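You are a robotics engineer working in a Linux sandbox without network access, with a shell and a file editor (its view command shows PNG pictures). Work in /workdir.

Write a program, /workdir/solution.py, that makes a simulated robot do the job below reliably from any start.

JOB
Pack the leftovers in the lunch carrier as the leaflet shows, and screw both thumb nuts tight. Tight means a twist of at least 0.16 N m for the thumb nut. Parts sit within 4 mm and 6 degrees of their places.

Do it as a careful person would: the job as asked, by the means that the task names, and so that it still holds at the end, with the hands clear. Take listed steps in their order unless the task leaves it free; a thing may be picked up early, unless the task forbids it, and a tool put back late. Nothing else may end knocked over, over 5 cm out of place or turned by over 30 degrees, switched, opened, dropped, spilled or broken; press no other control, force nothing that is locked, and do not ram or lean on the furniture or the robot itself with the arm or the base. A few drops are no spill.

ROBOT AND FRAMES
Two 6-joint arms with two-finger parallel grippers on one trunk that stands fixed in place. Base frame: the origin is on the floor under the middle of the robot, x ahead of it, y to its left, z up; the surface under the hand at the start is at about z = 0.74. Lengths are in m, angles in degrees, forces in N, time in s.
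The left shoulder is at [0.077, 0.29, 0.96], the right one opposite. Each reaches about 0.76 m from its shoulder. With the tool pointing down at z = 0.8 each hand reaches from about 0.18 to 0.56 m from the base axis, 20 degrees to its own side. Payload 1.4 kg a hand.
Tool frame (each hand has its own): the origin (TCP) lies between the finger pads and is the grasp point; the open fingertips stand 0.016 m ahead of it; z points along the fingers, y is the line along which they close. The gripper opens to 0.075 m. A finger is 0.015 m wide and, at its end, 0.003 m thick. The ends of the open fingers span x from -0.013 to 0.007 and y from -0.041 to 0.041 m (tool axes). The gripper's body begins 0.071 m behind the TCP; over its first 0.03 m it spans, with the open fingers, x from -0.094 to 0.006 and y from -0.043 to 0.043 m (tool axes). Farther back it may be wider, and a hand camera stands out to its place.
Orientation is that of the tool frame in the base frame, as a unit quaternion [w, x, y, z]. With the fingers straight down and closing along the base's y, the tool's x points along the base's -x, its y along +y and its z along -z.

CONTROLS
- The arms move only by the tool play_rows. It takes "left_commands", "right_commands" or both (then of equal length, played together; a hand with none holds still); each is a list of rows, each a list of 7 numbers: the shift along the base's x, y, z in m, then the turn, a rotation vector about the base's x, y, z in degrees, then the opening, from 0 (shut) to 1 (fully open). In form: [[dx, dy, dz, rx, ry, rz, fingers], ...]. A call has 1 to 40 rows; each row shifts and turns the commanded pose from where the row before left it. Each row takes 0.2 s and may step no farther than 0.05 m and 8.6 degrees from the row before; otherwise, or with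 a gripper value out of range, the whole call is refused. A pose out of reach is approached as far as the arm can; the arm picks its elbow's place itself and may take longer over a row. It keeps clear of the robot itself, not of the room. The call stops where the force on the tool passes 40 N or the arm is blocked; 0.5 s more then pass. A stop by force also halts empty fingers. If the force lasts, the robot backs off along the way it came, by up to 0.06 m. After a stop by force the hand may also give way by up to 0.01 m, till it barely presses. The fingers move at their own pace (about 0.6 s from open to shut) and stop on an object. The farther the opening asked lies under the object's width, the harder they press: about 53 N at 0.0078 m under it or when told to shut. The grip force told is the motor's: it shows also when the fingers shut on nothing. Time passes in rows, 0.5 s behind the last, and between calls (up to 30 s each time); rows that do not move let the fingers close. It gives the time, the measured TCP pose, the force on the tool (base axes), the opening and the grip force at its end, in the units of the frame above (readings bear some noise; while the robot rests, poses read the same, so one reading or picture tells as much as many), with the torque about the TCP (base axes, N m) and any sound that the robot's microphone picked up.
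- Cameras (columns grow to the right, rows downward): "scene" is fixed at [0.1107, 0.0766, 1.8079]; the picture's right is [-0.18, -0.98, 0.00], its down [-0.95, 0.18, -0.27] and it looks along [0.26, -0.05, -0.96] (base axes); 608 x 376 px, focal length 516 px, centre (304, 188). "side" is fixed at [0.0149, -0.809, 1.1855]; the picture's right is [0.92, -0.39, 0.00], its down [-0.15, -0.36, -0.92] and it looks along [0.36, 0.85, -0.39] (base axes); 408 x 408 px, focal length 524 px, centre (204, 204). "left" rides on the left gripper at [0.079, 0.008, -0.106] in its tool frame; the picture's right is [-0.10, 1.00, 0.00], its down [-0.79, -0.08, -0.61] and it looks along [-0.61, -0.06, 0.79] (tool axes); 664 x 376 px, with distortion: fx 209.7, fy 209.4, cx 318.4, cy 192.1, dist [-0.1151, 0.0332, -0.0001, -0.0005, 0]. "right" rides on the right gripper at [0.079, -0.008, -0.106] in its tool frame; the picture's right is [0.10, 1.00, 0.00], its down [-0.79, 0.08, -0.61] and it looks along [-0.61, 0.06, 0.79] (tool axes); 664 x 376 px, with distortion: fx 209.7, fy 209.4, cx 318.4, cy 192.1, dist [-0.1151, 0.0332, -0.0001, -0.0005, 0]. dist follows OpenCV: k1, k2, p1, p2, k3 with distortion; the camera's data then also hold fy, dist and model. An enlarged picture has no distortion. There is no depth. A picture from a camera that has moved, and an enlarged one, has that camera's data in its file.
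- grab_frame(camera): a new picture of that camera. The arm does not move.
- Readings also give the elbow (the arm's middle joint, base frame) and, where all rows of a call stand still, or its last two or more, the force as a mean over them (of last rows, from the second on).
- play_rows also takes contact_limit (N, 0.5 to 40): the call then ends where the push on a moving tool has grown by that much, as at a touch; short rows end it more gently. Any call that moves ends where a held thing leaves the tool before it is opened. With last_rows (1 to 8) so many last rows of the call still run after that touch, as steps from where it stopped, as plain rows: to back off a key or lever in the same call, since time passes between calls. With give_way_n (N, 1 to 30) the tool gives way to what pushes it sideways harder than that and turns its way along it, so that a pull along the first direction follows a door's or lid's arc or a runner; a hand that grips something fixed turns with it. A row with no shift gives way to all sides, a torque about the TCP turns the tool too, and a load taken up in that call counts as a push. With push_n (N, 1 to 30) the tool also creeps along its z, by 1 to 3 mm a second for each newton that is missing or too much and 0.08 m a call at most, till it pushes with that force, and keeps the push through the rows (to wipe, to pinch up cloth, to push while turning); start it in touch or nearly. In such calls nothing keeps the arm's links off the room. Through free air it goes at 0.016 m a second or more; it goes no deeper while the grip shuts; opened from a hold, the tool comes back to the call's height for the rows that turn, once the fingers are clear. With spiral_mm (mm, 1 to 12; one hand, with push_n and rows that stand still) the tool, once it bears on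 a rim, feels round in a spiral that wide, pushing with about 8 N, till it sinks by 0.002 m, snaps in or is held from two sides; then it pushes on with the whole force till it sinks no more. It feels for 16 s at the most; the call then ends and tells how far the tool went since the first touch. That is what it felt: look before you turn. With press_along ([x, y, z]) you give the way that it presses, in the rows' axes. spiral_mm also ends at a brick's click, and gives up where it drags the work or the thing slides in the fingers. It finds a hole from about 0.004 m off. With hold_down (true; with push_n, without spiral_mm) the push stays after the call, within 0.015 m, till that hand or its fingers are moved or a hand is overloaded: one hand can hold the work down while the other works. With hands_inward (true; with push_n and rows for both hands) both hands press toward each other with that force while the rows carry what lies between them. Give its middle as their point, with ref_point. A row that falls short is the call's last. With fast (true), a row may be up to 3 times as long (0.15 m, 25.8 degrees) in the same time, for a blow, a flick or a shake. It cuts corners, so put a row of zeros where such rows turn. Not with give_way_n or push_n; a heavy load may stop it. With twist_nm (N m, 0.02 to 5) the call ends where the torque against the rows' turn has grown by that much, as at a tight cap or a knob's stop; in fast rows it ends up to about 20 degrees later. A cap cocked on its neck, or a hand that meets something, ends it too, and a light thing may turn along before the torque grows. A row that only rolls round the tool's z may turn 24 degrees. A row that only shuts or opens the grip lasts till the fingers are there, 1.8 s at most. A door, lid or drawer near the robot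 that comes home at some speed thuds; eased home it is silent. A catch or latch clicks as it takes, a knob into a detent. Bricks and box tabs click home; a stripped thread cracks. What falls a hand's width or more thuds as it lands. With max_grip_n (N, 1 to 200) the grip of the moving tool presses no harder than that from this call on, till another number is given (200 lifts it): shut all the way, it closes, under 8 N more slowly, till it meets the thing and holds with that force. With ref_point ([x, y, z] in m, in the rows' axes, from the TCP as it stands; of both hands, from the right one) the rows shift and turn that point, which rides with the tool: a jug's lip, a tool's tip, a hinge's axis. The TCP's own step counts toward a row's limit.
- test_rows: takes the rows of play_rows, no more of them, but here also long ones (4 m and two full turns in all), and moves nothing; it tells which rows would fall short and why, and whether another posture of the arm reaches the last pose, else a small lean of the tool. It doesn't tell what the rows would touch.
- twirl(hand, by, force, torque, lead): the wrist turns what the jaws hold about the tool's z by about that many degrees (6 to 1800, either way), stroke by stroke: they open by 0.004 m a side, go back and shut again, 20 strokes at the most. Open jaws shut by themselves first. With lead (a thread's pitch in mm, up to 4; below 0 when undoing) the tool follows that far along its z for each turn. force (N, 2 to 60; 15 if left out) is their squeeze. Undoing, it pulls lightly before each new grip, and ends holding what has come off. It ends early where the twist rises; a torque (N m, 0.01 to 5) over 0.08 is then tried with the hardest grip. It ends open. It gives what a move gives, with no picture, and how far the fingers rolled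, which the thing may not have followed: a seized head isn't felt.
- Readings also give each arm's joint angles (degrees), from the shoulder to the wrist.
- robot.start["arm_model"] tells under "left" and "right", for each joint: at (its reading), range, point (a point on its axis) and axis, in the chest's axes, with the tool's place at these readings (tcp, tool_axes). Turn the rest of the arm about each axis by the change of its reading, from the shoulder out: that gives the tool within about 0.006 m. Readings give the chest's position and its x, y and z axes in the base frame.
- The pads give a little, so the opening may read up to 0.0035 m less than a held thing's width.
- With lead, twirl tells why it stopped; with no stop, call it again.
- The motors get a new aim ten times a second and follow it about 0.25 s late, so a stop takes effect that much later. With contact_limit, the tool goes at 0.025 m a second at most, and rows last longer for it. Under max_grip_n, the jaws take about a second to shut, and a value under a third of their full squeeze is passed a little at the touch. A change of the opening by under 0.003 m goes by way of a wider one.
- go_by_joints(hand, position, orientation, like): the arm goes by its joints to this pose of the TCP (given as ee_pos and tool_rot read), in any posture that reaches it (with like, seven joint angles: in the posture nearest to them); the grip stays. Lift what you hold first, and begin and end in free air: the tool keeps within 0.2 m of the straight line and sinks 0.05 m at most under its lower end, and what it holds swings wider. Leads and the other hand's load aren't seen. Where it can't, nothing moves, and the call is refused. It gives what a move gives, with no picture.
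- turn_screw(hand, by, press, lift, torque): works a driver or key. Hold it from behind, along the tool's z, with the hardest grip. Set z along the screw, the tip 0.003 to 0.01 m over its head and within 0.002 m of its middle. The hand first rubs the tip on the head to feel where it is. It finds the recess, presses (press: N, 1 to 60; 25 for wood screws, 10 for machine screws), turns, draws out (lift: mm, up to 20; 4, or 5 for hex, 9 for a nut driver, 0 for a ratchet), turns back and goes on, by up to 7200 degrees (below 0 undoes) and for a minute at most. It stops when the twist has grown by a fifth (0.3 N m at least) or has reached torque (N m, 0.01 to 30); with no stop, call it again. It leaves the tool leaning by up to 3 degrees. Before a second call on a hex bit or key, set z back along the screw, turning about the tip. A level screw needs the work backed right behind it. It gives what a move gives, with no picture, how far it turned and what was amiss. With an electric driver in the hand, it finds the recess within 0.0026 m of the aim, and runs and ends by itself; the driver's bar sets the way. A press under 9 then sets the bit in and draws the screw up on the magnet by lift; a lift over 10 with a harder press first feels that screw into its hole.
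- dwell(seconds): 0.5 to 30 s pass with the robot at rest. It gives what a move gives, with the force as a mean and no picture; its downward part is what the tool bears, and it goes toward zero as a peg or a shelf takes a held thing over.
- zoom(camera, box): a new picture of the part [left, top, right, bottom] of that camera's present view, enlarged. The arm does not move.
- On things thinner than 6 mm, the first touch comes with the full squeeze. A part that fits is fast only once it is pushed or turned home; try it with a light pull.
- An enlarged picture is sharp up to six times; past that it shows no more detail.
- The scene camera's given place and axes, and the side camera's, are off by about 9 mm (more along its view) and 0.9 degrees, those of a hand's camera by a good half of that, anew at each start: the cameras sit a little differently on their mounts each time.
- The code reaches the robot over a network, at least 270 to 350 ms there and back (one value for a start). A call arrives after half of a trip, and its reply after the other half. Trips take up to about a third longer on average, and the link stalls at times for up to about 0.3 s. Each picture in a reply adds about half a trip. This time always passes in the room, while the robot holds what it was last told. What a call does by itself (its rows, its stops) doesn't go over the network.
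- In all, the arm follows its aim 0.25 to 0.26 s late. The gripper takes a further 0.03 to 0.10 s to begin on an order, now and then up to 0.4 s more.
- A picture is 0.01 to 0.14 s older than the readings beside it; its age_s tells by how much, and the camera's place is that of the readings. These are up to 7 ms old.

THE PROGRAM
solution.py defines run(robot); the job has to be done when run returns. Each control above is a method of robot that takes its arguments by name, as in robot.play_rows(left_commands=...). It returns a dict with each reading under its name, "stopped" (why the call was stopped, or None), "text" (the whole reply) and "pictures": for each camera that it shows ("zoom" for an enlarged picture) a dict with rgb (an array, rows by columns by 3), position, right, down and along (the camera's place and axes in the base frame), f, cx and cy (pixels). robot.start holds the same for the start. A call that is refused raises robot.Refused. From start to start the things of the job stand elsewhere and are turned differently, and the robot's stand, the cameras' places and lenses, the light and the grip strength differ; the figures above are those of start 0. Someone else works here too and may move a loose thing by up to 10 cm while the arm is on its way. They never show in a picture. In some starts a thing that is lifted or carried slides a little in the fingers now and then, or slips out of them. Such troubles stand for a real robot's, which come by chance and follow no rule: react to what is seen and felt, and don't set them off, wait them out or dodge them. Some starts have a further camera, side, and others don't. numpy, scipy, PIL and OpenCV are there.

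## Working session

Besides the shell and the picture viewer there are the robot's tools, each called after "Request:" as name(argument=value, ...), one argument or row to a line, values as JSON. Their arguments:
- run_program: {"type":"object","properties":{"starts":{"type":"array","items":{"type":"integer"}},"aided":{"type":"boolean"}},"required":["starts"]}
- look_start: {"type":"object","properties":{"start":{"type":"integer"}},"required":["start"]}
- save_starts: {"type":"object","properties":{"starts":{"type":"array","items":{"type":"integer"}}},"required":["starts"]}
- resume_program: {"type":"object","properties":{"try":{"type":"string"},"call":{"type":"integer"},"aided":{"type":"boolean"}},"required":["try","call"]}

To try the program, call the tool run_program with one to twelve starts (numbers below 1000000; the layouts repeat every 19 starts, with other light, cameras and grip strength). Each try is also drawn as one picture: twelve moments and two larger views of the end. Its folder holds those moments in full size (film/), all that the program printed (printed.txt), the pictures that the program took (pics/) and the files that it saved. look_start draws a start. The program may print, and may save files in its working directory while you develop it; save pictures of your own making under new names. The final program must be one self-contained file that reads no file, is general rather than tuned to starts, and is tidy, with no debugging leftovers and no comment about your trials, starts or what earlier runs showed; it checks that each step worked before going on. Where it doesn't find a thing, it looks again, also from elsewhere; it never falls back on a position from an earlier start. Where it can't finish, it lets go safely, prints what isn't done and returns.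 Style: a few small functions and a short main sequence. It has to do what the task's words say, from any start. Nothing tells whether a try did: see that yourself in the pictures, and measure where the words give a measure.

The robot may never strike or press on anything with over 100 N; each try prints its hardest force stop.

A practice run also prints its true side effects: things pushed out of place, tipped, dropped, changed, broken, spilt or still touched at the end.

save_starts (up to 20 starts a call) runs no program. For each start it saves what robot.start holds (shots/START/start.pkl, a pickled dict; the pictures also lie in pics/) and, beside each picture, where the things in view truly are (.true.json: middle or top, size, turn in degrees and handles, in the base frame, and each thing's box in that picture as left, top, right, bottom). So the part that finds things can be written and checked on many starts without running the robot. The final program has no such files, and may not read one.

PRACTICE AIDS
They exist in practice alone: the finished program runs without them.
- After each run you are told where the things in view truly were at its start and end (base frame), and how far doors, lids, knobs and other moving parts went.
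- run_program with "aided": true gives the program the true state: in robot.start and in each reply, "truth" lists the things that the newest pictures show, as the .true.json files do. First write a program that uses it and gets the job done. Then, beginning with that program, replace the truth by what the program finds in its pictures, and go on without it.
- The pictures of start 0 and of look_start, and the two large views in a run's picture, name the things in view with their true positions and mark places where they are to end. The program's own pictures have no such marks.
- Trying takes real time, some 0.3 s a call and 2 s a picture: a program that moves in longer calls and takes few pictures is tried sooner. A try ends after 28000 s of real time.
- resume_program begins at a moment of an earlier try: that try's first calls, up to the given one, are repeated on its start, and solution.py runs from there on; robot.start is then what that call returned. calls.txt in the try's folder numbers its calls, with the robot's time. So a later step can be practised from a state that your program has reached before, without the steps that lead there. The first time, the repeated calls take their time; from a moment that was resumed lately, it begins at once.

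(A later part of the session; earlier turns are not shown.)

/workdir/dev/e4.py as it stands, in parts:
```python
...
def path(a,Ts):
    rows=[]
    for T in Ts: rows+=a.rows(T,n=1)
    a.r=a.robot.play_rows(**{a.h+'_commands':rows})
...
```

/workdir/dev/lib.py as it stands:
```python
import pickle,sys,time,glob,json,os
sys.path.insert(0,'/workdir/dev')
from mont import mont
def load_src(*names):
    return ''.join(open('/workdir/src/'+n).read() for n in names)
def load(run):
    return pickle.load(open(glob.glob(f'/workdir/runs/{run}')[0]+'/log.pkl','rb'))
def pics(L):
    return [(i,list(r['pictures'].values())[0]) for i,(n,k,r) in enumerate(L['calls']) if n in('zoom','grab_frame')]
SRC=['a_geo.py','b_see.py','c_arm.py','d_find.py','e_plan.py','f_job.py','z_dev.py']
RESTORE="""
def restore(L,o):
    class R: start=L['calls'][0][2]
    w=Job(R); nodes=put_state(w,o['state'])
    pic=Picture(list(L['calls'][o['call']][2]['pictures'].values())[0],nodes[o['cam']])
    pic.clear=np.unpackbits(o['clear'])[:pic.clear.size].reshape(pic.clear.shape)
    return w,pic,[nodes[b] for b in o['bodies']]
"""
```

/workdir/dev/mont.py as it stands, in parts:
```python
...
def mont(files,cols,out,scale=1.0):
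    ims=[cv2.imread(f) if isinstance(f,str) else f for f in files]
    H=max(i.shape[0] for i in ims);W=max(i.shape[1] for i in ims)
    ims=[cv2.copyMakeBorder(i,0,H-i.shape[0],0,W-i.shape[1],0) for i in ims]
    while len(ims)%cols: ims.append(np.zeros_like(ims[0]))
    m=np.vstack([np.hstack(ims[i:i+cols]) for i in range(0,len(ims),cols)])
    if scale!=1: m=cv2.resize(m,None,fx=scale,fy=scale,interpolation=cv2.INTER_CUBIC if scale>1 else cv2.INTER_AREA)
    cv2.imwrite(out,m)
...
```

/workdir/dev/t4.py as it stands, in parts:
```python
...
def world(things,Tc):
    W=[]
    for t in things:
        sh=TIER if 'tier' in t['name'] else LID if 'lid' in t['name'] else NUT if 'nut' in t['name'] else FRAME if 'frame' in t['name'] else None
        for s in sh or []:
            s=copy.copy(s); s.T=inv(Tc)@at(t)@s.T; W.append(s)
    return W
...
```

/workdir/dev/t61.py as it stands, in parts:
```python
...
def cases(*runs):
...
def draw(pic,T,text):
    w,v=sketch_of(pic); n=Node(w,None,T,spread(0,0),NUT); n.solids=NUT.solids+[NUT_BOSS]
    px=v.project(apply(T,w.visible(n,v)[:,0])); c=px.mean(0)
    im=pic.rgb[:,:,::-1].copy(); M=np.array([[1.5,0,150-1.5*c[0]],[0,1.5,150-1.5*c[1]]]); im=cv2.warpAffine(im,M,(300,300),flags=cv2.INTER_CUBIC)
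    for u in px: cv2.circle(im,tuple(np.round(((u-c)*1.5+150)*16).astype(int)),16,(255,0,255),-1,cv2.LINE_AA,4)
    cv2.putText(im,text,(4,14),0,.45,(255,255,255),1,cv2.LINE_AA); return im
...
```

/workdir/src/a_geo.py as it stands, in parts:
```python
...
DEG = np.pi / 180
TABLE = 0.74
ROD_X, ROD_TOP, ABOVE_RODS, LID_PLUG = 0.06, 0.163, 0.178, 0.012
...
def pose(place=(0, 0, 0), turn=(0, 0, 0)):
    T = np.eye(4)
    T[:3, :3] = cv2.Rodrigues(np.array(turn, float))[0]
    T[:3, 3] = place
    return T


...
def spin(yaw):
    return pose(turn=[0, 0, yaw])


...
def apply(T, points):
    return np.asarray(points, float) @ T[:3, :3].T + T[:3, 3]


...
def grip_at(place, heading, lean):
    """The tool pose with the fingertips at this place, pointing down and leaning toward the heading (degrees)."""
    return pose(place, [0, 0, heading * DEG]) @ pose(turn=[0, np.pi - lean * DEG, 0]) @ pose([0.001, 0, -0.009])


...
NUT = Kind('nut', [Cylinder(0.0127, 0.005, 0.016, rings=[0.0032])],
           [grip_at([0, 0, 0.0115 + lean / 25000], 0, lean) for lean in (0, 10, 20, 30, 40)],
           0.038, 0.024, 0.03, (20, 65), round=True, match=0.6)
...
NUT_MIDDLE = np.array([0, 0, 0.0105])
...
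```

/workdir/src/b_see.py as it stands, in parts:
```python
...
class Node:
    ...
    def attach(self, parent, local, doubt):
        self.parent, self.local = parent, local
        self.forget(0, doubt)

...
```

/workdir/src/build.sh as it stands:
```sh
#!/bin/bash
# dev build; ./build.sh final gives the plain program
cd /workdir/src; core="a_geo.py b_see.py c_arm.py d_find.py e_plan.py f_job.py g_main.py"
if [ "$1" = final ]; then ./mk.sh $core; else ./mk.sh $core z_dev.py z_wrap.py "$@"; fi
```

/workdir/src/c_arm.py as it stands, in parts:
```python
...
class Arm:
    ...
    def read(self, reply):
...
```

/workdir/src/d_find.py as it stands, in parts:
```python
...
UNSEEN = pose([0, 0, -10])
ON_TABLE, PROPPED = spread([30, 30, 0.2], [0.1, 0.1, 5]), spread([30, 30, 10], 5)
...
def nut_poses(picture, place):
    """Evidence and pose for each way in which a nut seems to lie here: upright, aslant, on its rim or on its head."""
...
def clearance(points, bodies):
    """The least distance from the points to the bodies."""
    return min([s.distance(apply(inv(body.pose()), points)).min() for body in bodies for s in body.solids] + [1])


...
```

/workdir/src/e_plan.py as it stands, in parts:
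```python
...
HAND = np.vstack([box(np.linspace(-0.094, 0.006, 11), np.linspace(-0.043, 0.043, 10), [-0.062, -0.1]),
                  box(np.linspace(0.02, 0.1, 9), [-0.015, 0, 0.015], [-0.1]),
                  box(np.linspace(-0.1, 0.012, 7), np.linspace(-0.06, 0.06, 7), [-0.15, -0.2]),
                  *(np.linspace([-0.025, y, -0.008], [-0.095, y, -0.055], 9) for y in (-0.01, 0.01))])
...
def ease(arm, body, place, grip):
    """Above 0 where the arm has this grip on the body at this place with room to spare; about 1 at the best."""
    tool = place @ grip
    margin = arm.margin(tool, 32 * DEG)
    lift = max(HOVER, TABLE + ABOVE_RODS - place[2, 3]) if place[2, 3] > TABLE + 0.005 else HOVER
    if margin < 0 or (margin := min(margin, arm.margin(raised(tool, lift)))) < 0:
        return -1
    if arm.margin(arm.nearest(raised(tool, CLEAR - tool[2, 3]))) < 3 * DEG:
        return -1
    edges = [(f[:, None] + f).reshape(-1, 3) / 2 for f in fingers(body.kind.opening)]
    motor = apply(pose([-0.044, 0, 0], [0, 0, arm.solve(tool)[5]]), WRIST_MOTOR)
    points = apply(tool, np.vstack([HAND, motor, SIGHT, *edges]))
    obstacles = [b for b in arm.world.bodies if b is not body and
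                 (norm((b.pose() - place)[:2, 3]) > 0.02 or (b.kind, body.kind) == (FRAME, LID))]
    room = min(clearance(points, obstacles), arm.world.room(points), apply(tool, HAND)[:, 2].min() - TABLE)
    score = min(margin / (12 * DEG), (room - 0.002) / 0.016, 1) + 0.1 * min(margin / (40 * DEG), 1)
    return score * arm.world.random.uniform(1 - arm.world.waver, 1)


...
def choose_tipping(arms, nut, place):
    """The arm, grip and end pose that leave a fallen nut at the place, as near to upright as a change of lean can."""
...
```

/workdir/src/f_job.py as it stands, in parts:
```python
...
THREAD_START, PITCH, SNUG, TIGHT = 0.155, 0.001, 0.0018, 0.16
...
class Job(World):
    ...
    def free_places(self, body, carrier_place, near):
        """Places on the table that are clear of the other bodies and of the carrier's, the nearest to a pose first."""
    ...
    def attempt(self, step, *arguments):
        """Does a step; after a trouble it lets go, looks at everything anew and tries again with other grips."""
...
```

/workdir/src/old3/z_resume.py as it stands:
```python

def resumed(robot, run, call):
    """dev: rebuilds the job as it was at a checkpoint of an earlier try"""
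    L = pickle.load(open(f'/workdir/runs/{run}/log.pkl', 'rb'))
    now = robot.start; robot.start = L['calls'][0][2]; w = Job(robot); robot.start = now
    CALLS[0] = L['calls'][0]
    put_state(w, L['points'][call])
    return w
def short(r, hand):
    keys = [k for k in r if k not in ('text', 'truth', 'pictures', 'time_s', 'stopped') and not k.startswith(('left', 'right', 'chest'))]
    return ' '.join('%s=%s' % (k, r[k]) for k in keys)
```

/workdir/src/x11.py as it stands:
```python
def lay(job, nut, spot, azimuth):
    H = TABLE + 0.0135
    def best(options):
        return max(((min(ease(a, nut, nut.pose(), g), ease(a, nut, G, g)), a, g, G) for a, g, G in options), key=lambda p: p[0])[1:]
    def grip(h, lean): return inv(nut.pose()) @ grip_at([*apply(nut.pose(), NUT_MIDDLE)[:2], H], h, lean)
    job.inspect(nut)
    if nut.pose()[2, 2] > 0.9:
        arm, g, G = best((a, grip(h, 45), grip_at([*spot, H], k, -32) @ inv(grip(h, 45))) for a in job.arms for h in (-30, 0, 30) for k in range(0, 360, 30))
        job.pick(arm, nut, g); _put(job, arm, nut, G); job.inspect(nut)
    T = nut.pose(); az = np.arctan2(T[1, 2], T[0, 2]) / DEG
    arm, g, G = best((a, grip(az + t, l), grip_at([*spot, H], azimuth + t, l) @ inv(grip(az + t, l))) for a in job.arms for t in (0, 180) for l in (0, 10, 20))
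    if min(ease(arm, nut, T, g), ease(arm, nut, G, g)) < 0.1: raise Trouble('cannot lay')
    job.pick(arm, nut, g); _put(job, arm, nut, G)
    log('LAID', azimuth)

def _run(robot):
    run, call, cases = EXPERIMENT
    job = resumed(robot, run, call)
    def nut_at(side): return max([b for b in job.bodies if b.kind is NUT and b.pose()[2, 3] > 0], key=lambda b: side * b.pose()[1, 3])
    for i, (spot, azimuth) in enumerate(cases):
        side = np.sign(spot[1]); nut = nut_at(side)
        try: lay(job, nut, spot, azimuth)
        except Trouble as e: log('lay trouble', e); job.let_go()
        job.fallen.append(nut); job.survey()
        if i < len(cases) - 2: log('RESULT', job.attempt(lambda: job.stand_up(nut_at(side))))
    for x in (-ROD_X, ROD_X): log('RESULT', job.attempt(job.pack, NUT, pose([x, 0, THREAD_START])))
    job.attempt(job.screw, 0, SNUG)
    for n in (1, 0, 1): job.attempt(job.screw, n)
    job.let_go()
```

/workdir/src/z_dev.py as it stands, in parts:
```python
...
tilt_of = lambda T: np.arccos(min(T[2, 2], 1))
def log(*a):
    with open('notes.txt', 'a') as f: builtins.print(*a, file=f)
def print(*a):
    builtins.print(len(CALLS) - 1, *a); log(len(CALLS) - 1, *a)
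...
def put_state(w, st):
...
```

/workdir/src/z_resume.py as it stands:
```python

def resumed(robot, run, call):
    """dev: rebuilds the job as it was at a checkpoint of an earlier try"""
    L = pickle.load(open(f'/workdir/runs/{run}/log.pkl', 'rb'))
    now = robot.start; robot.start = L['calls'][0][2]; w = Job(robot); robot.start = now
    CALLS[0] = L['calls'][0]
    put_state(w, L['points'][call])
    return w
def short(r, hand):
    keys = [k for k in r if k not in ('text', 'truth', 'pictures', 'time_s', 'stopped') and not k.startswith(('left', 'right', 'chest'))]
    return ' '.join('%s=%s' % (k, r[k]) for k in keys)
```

Request:
resume_program(
  try="029_start105",
  call=190,
  aided=true,
)

```text
start 105: the program ran to its end; ended at 2298 s after 540 calls; force stops 0; side effects: none; picture: runs/033_start105/film.png
truly, at the start (base frame, m): carrier frame middle [0.46, 0.004, 0.821], turned -89.0 degrees; fried rice tier middle [0.515, 0.378, 0.762], turned 32.0 degrees; chicken tier middle [0.456, 0.208, 0.762], turned -87.0 degrees; broccoli tier middle [0.301, 0.25, 0.762], turned 93.0 degrees; inner lid middle [0.358, -0.155, 0.747], turned -93.0 degrees; inner lid middle [0.364, -0.353, 0.747], turned 2.0 degrees; carrier cover middle [0.482, -0.188, 0.762], turned -86.0 degrees; thumb nut middle [0.366, 0.403, 0.748], turned 49.0 degrees; thumb nut middle [0.302, -0.043, 0.748], turned 14.0 degrees; carrier leaflet middle [0.608, -0.01, 0.888], turned -90.0 degrees
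truly, at the end (base frame, m): carrier frame middle [0.453, 0.009, 0.821], turned -99.0 degrees; fried rice tier middle [0.454, 0.01, 0.771], turned -99.0 degrees; chicken tier middle [0.453, 0.009, 0.817], turned -99.0 degrees; broccoli tier middle [0.453, 0.009, 0.862], turned 81.0 degrees; inner lid middle [0.454, 0.009, 0.788], turned -73.0 degrees; inner lid middle [0.453, 0.009, 0.833], turned 68.0 degrees; carrier cover middle [0.453, 0.009, 0.906], turned -99.0 degrees; thumb nut middle [0.462, 0.069, 0.896], turned -32.0 degrees; thumb nut middle [0.444, -0.05, 0.897], turned -46.0 degrees; short log middle [0.404, -0.63, 0.754], turned -3.0 degrees; window log middle [0.334, -0.76, 0.754], turned -92.0 degrees; door log middle [0.394, -0.76, 0.754], turned -87.0 degrees; window log middle [0.459, -0.76, 0.754], turned -88.0 degrees
```

```bash
cd /workdir; grep -E 'LAID|inspect|RESULT|Trouble|trouble|  !' runs/033_start105/notes.txt | cut -c1-130; cat src/xe.py; python3 - <<'E'
import sys; sys.path.insert(0,'dev')
from lib import *
L=load('033_start105')
print('hand looks', [i for i,c in enumerate(L['calls']) if c[0]=='grab_frame'])
E
```

```text
5 inspect true tilt 0 [0.366, 0.403, 0.748] | 33:0/16 11:44/173 11:44/149 8:89/171 8:89/155
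  ! 17 play_rows stopped in row 22 (left hand): the held thing left the tool; the commanded pose is now the measured one [('heard'
lay trouble the left arm was stopped: stopped in row 22 (left hand): the held thing left the tool; the commanded pose is now the m
26 inspect true tilt 90 [0.467, 0.34, 0.752] | 35:90/138 35:90/140 14:89/-38 13:44/175 8:45/-150 7:44/154
47 inspect true tilt 0 [0.414, 0.255, 0.748] | 34:0/89 12:89/169 12:89/158 11:44/148 9:44/177
RESULT True
51 inspect true tilt 0 [0.302, -0.043, 0.748] | 36:0/105 14:179/-63 13:44/121 10:44/93 9:45/143 8:89/118
  ! 54 play_rows None [('left hand out of reach, approached as far as the arm can', "row 5 (row 5: the arm would meet the robot's 
lay trouble the left arm was stopped: out of reach
63 inspect true tilt 0 [0.302, -0.043, 0.748] | 36:0/105 14:179/-58 12:44/124 9:44/94 8:44/143 7:89/118
RESULT True
67 inspect true tilt 0 [0.414, 0.255, 0.748] | 34:0/109 11:89/168 11:89/152 10:44/176 10:44/147
88 inspect true tilt 90 [0.378, 0.348, 0.752] | 34:90/121 31:90/118 17:89/135 13:44/171 12:44/153 12:89/-57
LAID 180
113 inspect true tilt 90 [0.38, 0.353, 0.752] | 34:90/-179 13:44/152 13:89/163 12:89/0 11:89/-161 9:44/-179 8:44/122
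135 inspect true tilt 0 [0.415, 0.256, 0.748] | 34:0/-110 11:44/173 10:45/150 9:89/172 8:89/156
RESULT True
139 inspect true tilt 0 [0.302, -0.043, 0.748] | 37:0/146 13:179/-32 12:44/144 11:89/137 10:44/120 10:89/127 7:45/96
  ! 143 play_rows None [('right hand out of reach, approached as far as the arm can', "row 5 (row 5: the arm would meet the robot'
  ! 144 play_rows None [('right hand out of reach, approached as far as the arm can', "row 1 (row 1: the arm would meet the robot'
lay trouble the right arm was stopped: out of reach
152 inspect true tilt 0 [0.302, -0.043, 0.748] | 36:0/139 16:179/-46 14:44/120 10:44/142 9:44/94 7:89/117
RESULT True
156 inspect true tilt 0 [0.415, 0.256, 0.748] | 35:0/-112 11:44/172 11:45/149 10:89/171 9:89/154
  ! 175 play_rows None [('left hand out of reach, approached as far as the arm can', 'row 19 (row 19: joint 4 at its end (1 is at 
lay trouble the left arm was stopped: out of reach
182 inspect true tilt 90 [0.523, 0.333, 0.752] | 34:90/118 34:90/117
207 inspect true tilt 0 [0.415, 0.257, 0.748] | 34:0/177 13:179/-44 12:44/152 11:45/176 8:89/154 8:89/172
RESULT True
211 inspect true tilt 0 [0.302, -0.043, 0.748] | 36:0/156 13:44/120 12:179/-57 10:44/96 8:89/118 8:44/144
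  ! 214 play_rows None [('left hand out of reach, approached as far as the arm can', "row 6 (row 6: the arm would meet the robot's
lay trouble the left arm was stopped: out of reach
222 inspect true tilt 0 [0.302, -0.043, 0.748] | 36:0/95 15:179/-60 13:44/119 8:44/93 8:89/117 7:44/143
RESULT True
226 inspect true tilt 0 [0.415, 0.257, 0.748] | 34:0/138 12:89/156 11:44/147 11:89/168 10:44/176
247 inspect true tilt 90 [0.36, 0.33, 0.752] | 32:90/122 16:89/136 15:89/-56 11:45/145 11:44/124 10:44/89 9:0/-120
LAID 70
272 inspect true tilt 0 [0.302, -0.043, 0.748] | 37:0/-142 15:179/-63 13:44/121 8:44/94 8:44/144 7:89/118
  ! 277 play_rows None [('right hand out of reach, approached as far as the arm can', "row 5 (row 5: the arm would meet the robot'
lay trouble the right arm was stopped: out of reach
285 inspect true tilt 0 [0.302, -0.043, 0.748] | 36:0/80 15:179/-70 14:44/120 10:44/95 9:45/144 7:89/117
RESULT True
317 inspect true tilt 90 [0.358, 0.336, 0.752] | 27:89/68 27:89/68 24:89/-114
339 inspect true tilt 0 [0.41, 0.255, 0.748] | 34:0/-134 13:44/151 11:44/173 9:89/154 8:89/172
RESULT True
EXPERIMENT = '029_start105', 190, [((.42, .3), 0), ((.42, -.28), 0), ((.38, .35), 180), ((.5, -.33), 140), ((.52, .33), 35), ((.36, -.15), 20), ((.36, .333), 70), ((.45, -.2), -150)]
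hand looks []
```

```bash
cd /workdir/dev; cat > t63.py <<'E'
from lib import *
exec(load_src(*SRC)); exec(RESTORE)
L=load('033_start105')
def T_of(r,h):
    w,x,y,z=r[h+'_tool_rot']; return pose(r[h+'_ee_pos'],Rotation.from_quat([x,y,z,w]).as_rotvec())
for i,h in ((54,'left'),(143,'right'),(214,'left'),(277,'right')):
    r=L['calls'][i][2]; T=T_of(r,h); P=apply(T,HAND); k=np.maximum(P[:,0]-.18,P[:,2]-.85)
    builtins.print(i,h,r[h+'_ee_pos'],r[h+'_joint angles'],'wrist',apply(T,[-.044,0,-.186]).round(3),'cam',apply(T,[.079,0,-.106]).round(3),'room %.3f'%k.min(),P[k.argmin()].round(3),'minx %.3f'%P[:,0].min(), [v for k,v in r.items() if 'reach' in k])
# closest poses in ordinary runs
rows=[]
for run in sorted(glob.glob('/workdir/runs/029_*'))+sorted(glob.glob('/workdir/runs/028_*')):
    M=load(os.path.basename(run)); best=[]
    for n,k,r in M['calls']:
        if n=='play_rows':
            h=[x for x in k if 'commands' in x][0][:-9]; T=T_of(r,h); P=apply(T,HAND); P=P[np.abs(P[:,1])<0.2]
            if len(P): j=P[:,0].argmin(); best.append((round(P[j,0],3),P[j].round(3).tolist(),r[h+'_ee_pos']))
    rows.append(min(best))
for x in sorted(rows)[:8]: builtins.print(x)
E
python3 t63.py
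```

```text
54 left [0.2952, -0.0375, 0.8444] [60.0, 16.6, 0.0, 126.4, -2.3, 107.7, 22.3] wrist [0.218 0.015 1.011] cam [0.185 0.031 0.869] room 0.000 [0.175 0.037 0.85 ] minx 0.143 ["row 5 (row 5: the arm would meet the robot's body; short by 0.011 m and 1.0 degrees)"]
143 right [0.2924, -0.0303, 0.8499] [62.7, 22.7, 0.0, 111.9, 43.6, 133.6, 91.3] wrist [0.204 0.009 1.015] cam [0.177 0.031 0.872] room 0.003 [0.161 0.023 0.853] minx 0.132 ["row 5 (row 5: the arm would meet the robot's body; short by 0.009 m and 1.0 degrees)"]
214 left [0.2957, -0.0384, 0.8433] [60.1, 17.2, 0.0, 125.4, -1.3, 108.0, 22.2] wrist [0.219 0.012 1.011] cam [0.186 0.03  0.869] room 0.001 [0.176 0.036 0.851] minx 0.144 ["row 6 (row 6: the arm would meet the robot's body; short by 0.009 m and 1.0 degrees)"]
277 right [0.2828, -0.0349, 0.8455] [63.1, 23.1, 0.0, 111.8, 46.4, 132.0, 94.0] wrist [0.201 0.007 1.013] cam [0.17  0.029 0.871] room 0.003 [0.153 0.022 0.853] minx 0.128 ["row 5 (row 5: the arm would meet the robot's body; short by 0.03 m and 2.0 degrees)"]
(np.float64(0.176), [0.176, 0.159, 0.969], [0.2345, 0.1297, 0.7906])
(np.float64(0.196), [0.196, -0.003, 0.841], [0.3244, -0.0535, 0.8076])
(np.float64(0.198), [0.198, -0.077, 1.0], [0.3266, -0.1005, 0.944])
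(np.float64(0.199), [0.199, -0.083, 0.844], [0.3287, -0.1065, 0.7896])
(np.float64(0.199), [0.199, 0.063, 0.969], [0.2884, 0.0185, 0.7856])
(np.float64(0.199), [0.199, 0.118, 1.032], [0.3016, 0.04, 0.9708])
(np.float64(0.2), [0.2, 0.128, 0.868], [0.3183, 0.0748, 0.8088])
(np.float64(0.201), [0.201, 0.061, 0.947], [0.2929, 0.0136, 0.7646])
```

```bash
cd /workdir/src; python3 - <<'E'
def sub(f, old, new):
    s=open(f).read(); assert s.count(old)==1,(f,old,s.count(old)); open(f,'w').write(s.replace(old,new))
sub('e_plan.py',"""    room = min(clearance(points, obstacles), arm.world.room(points), apply(tool, HAND)[:, 2].min() - TABLE)
""","""    x, y, z = apply(tool, HAND).T
    to_chest = np.maximum(x - 0.15, np.abs(y) - 0.25).min()
    room = min(clearance(points, obstacles), arm.world.room(points), z.min() - TABLE, to_chest)
""")
E
cd ../dev; cat > t64.py <<'E'
from lib import *
exec(load_src(*SRC)); exec(RESTORE)
L=load('029_start105')
class R: start=L['calls'][0][2]
w=Job(R); put_state(w,L['points'][190]); nut=w.bodies[7]; w.bodies[8].attach(None,UNSEEN,ON_TABLE)
for spot in ((.3,-.04),(.36,.33),(.52,.33),(.47,-.2),(.3,.2),(.58,-.33)):
    out=[]
    for tilt,az in [(90,a) for a in range(0,360,45)]+[(180,0),(45,0),(45,90),(45,180)]:
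        nut.attach(None,pose([*spot,TABLE+.0122*(tilt<180)+.0055*(tilt==180)])@spin(az*DEG)@pose(turn=[0,tilt*DEG,0])@pose(-NUT_MIDDLE),ON_TABLE)
        near=pose([0.42,np.copysign(.25,spot[1]),TABLE])
        try:
            arm,g,G=choose_tipping(w.arms,nut,next(w.free_places(nut,w.frame.pose(),near),near)); out.append('%d/%d:%s%d'%(tilt,az,arm.hand[0],tilt_of(G)/DEG))
        except Trouble: out.append('%d/%d:--'%(tilt,az))
    builtins.print(spot,*out,flush=True)
E
time timeout 570 python3 t64.py
```

```text
(0.3, -0.04) 90/0:r45 90/45:r45 90/90:r30 90/135:r38 90/180:r58 90/225:r38 90/270:r13 90/315:r12 180/0:r103 45/0:r0 45/90:r0 45/180:r13
(0.36, 0.33) 90/0:l30 90/45:l30 90/90:l12 90/135:l13 90/180:l13 90/225:l12 90/270:l13 90/315:l30 180/0:l103 45/0:l0 45/90:l0 45/180:l0
(0.52, 0.33) 90/0:l65 90/45:l65 90/90:l45 90/135:l13 90/180:l13 90/225:l12 90/270:l38 90/315:l65 180/0:l103 45/0:l0 45/90:l0 45/180:l0
(0.47, -0.2) 90/0:r65 90/45:r65 90/90:r45 90/135:r13 90/180:r13 90/225:r12 90/270:r13 90/315:r45 180/0:r103 45/0:r19 45/90:r0 45/180:r0
(0.3, 0.2) 90/0:l30 90/45:l30 90/90:l13 90/135:l13 90/180:l58 90/225:l38 90/270:l30 90/315:l30 180/0:l103 45/0:l0 45/90:l0 45/180:l13
(0.58, -0.33) 90/0:r65 90/45:r65 90/90:-- 90/135:r13 90/180:r13 90/225:r12 90/270:-- 90/315:r65 180/0:r103 45/0:r19 45/90:r19 45/180:r0
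real	1m12.351s
user	1m12.051s
sys	0m0.123s
```

```bash
cd /workdir/src; python3 - <<'E'
s=open('x11.py').read()
s=s.replace("arm, g, G = best((a, grip(h, 45), grip_at([*spot, H], k, -32)","arm, g, G = best((a, grip(h, 45), grip_at([.41, np.sign(spot[1]) * .26, H], k, -32)")
s=s.replace("""    for x in (-ROD_X, ROD_X): log('RESULT', job.attempt(job.pack, NUT, pose([x, 0, THREAD_START])))
    job.attempt(job.screw, 0, SNUG)
    for n in (1, 0, 1): job.attempt(job.screw, n)
""","""    for x in (-ROD_X, ROD_X): log('RESULT', job.attempt(job.pack, NUT, pose([x, 0, THREAD_START])))
""")
open('x11.py','w').write(s)
E
echo "EXPERIMENT = '029_start110', 190, [((.40, .3), 0), ((.48, -.25), 0), ((.5, .33), 30), ((.34, -.14), 10), ((.33, .2), 180), ((.42, -.33), -20)]" > xe.py
./build.sh z_resume.py x10.py x11.py xe.py
```

```text
(no output)
```

Request:
resume_program(
  try="029_start110",
  call=190,
  aided=true,
)

```text
start 110: the program ran to its end; ended at 1740 s after 454 calls; force stops 0; side effects: none; picture: runs/034_start110/film.png
truly, at the start (base frame, m): carrier frame middle [0.464, -0.01, 0.821], turned -90.0 degrees; fried rice tier middle [0.366, 0.362, 0.762], turned -59.0 degrees; chicken tier middle [0.482, 0.165, 0.762], turned -88.0 degrees; broccoli tier middle [0.33, 0.162, 0.762], turned 47.0 degrees; inner lid middle [0.332, -0.057, 0.747], turned -158.0 degrees; inner lid middle [0.393, -0.363, 0.747], turned -34.0 degrees; carrier cover middle [0.475, -0.187, 0.762], turned -91.0 degrees; thumb nut middle [0.53, 0.316, 0.748], turned 24.0 degrees; thumb nut middle [0.383, -0.188, 0.748], turned -35.0 degrees; carrier leaflet middle [0.608, -0.01, 0.888], turned -90.0 degrees
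truly, at the end (base frame, m): carrier frame middle [0.464, -0.01, 0.821], turned -90.0 degrees; fried rice tier middle [0.465, -0.01, 0.772], turned -90.0 degrees; chicken tier middle [0.465, -0.01, 0.817], turned -90.0 degrees; broccoli tier middle [0.465, -0.01, 0.863], turned -90.0 degrees; inner lid middle [0.465, -0.01, 0.788], turned -131.0 degrees; inner lid middle [0.464, -0.01, 0.834], turned 25.0 degrees; carrier cover middle [0.465, -0.01, 0.906], turned -90.0 degrees; thumb nut middle [0.464, 0.05, 0.903], turned 37.0 degrees; thumb nut middle [0.464, -0.07, 0.903], turned -39.0 degrees; short log middle [0.404, -0.63, 0.754], turned -3.0 degrees; window log middle [0.334, -0.76, 0.754], turned -92.0 degrees; door log middle [0.394, -0.76, 0.754], turned -87.0 degrees; window log middle [0.459, -0.76, 0.754], turned -88.0 degrees
```

```bash
cd /workdir; grep -E 'LAID|inspect|RESULT|Trouble|trouble|  !' runs/034_start110/notes.txt | cut -c1-105; cd dev; MIN=1 python3 - <<'E'
import sys; sys.argv=['x']
exec(open('t61.py').read().split("if __name__")[0])
ims=[]
for run,o,pic in cases('034_start110'):
    if 0<o['truth']['tilt']<89 or (o['truth']['tilt']==90 and len(ims)<4):
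        m,T=max(nut_poses(pic,o['place']),key=lambda f:f[0]); ims.append(draw(pic,T,'%d true %d est %d'%(o['inspect'],o['truth']['tilt'],tilt_of(T)/DEG)))
mont(ims[:8],4,'/workdir/tmp/a.png')
E
```

```text
5 inspect true tilt 0 [0.53, 0.316, 0.748] | 35:0/-121 10:44/176 9:89/157 9:44/149 8:89/173
26 inspect true tilt 90 [0.411, 0.26, 0.752] | 33:89/-121 33:89/-121 20:89/58
LAID 0
51 inspect true tilt 90 [0.398, 0.296, 0.752] | 36:89/0 26:89/9 19:90/179 16:89/-12 14:44/173 13:44/150 1
72 inspect true tilt 42 [0.427, 0.244, 0.75] | 25:44/0
93 inspect true tilt 0 [0.427, 0.245, 0.748] | 36:0/-46 12:89/158 12:44/148 11:44/177 10:89/169
RESULT True
98 inspect true tilt 0 [0.383, -0.188, 0.748] | 35:0/154 11:89/175 10:45/153 10:45/179 10:89/160 9:45/-15
119 inspect true tilt 90 [0.415, -0.262, 0.752] | 31:90/121 7:44/154
LAID 0
144 inspect true tilt 90 [0.48, -0.252, 0.752] | 31:89/0 16:90/-178 7:45/149
169 inspect true tilt 0 [0.423, -0.261, 0.748] | 34:0/-171 11:89/173 7:45/151 7:45/-178
RESULT True
174 inspect true tilt 0 [0.427, 0.245, 0.748] | 36:0/-159 11:89/157 11:44/178 11:44/150 9:89/169
195 inspect true tilt 90 [0.416, 0.256, 0.752] | 34:89/-120 22:89/59
LAID 30
220 inspect true tilt 90 [0.496, 0.323, 0.752] | 36:89/30 20:90/-150
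245 inspect true tilt 0 [0.417, 0.235, 0.748] | 36:0/-128 13:44/174 11:44/150 11:179/-60 9:89/157 8:89/17
RESULT True
250 inspect true tilt 0 [0.423, -0.261, 0.748] | 34:0/-165 10:89/174 7:45/-177
271 inspect true tilt 0 [0.418, -0.275, 0.748] | 34:0/133 8:45/150 8:45/179 7:89/176
lay trouble cannot lay
279 inspect true tilt 0 [0.418, -0.275, 0.748] | 34:0/-166 11:90/173 7:45/152
RESULT True
284 inspect true tilt 0 [0.417, 0.235, 0.748] | 36:0/-127 13:44/174 11:179/-57 11:44/149 9:90/173 9:89/15
305 inspect true tilt 90 [0.416, 0.256, 0.752] | 31:89/-120 20:90/59 19:90/-122
LAID 180
330 inspect true tilt 0 [0.418, -0.275, 0.748] | 34:0/174 11:89/173 7:45/151
351 inspect true tilt 0 [0.418, -0.273, 0.748] | 34:0/141 9:44/149 8:45/-179 7:89/176
lay trouble cannot lay
359 inspect true tilt 90 [0.332, 0.196, 0.752] | 32:90/-178 30:90/179 22:89/1 13:90/-174
381 inspect true tilt 42 [0.428, 0.244, 0.75] | 34:44/-90 9:44/175
402 inspect true tilt 0 [0.426, 0.243, 0.748] | 36:0/-137 12:89/158 12:44/147 11:44/176 9:89/169
RESULT True
428 inspect true tilt 0 [0.418, -0.273, 0.748] | 34:0/-167 11:90/174 7:45/-177
RESULT True
```

View /workdir/tmp/a.png

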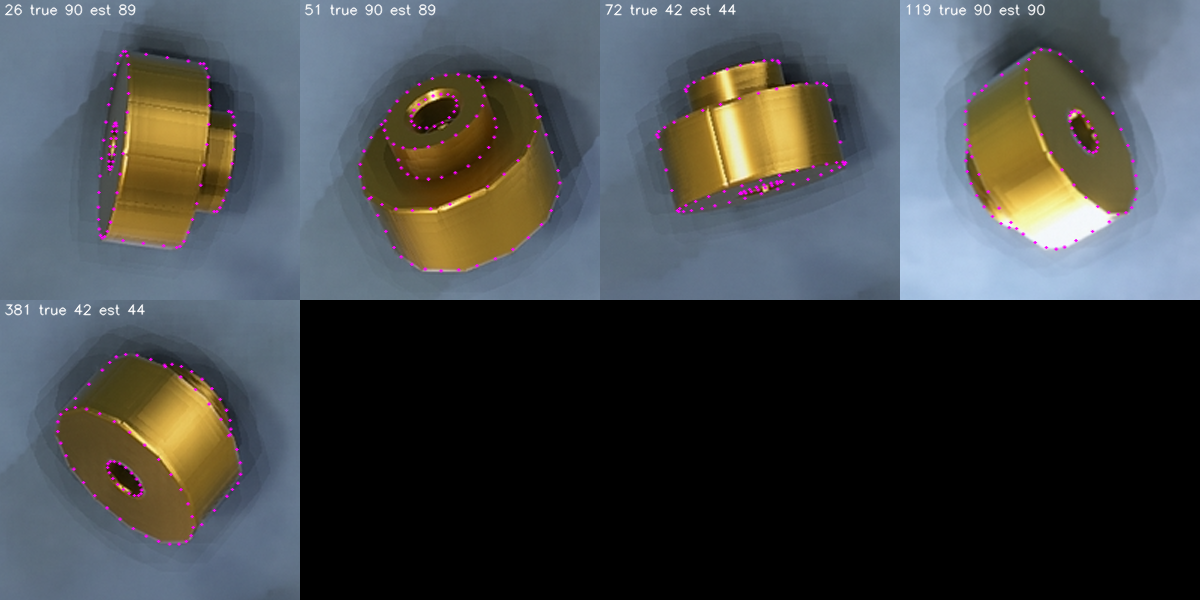

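```bash
cd /workdir/src; ls; cat build.sh; ./build.sh final; wc /workdir/solution.py; awk 'length>120' /workdir/solution.py
```

```text
a_geo.py
b_see.py
build.sh
c_arm.py
d_find.py
e_plan.py
f_job.py
g_main.py
mk.sh
old1
old2
old3
old4
old5
x0.py
x1.py
x10.py
x11.py
x2.py
x3.py
x4.py
x5.py
x6.py
x7.py
x8.py
x9.py
xe.py
z_dev.py
z_resume.py
z_wrap.py
#!/bin/bash
# dev build; ./build.sh final gives the plain program
cd /workdir/src; core="a_geo.py b_see.py c_arm.py d_find.py e_plan.py f_job.py g_main.py"
if [ "$1" = final ]; then ./mk.sh $core; else ./mk.sh $core z_dev.py z_wrap.py "$@"; fi
 1304  8171 64838 /workdir/solution.py
```

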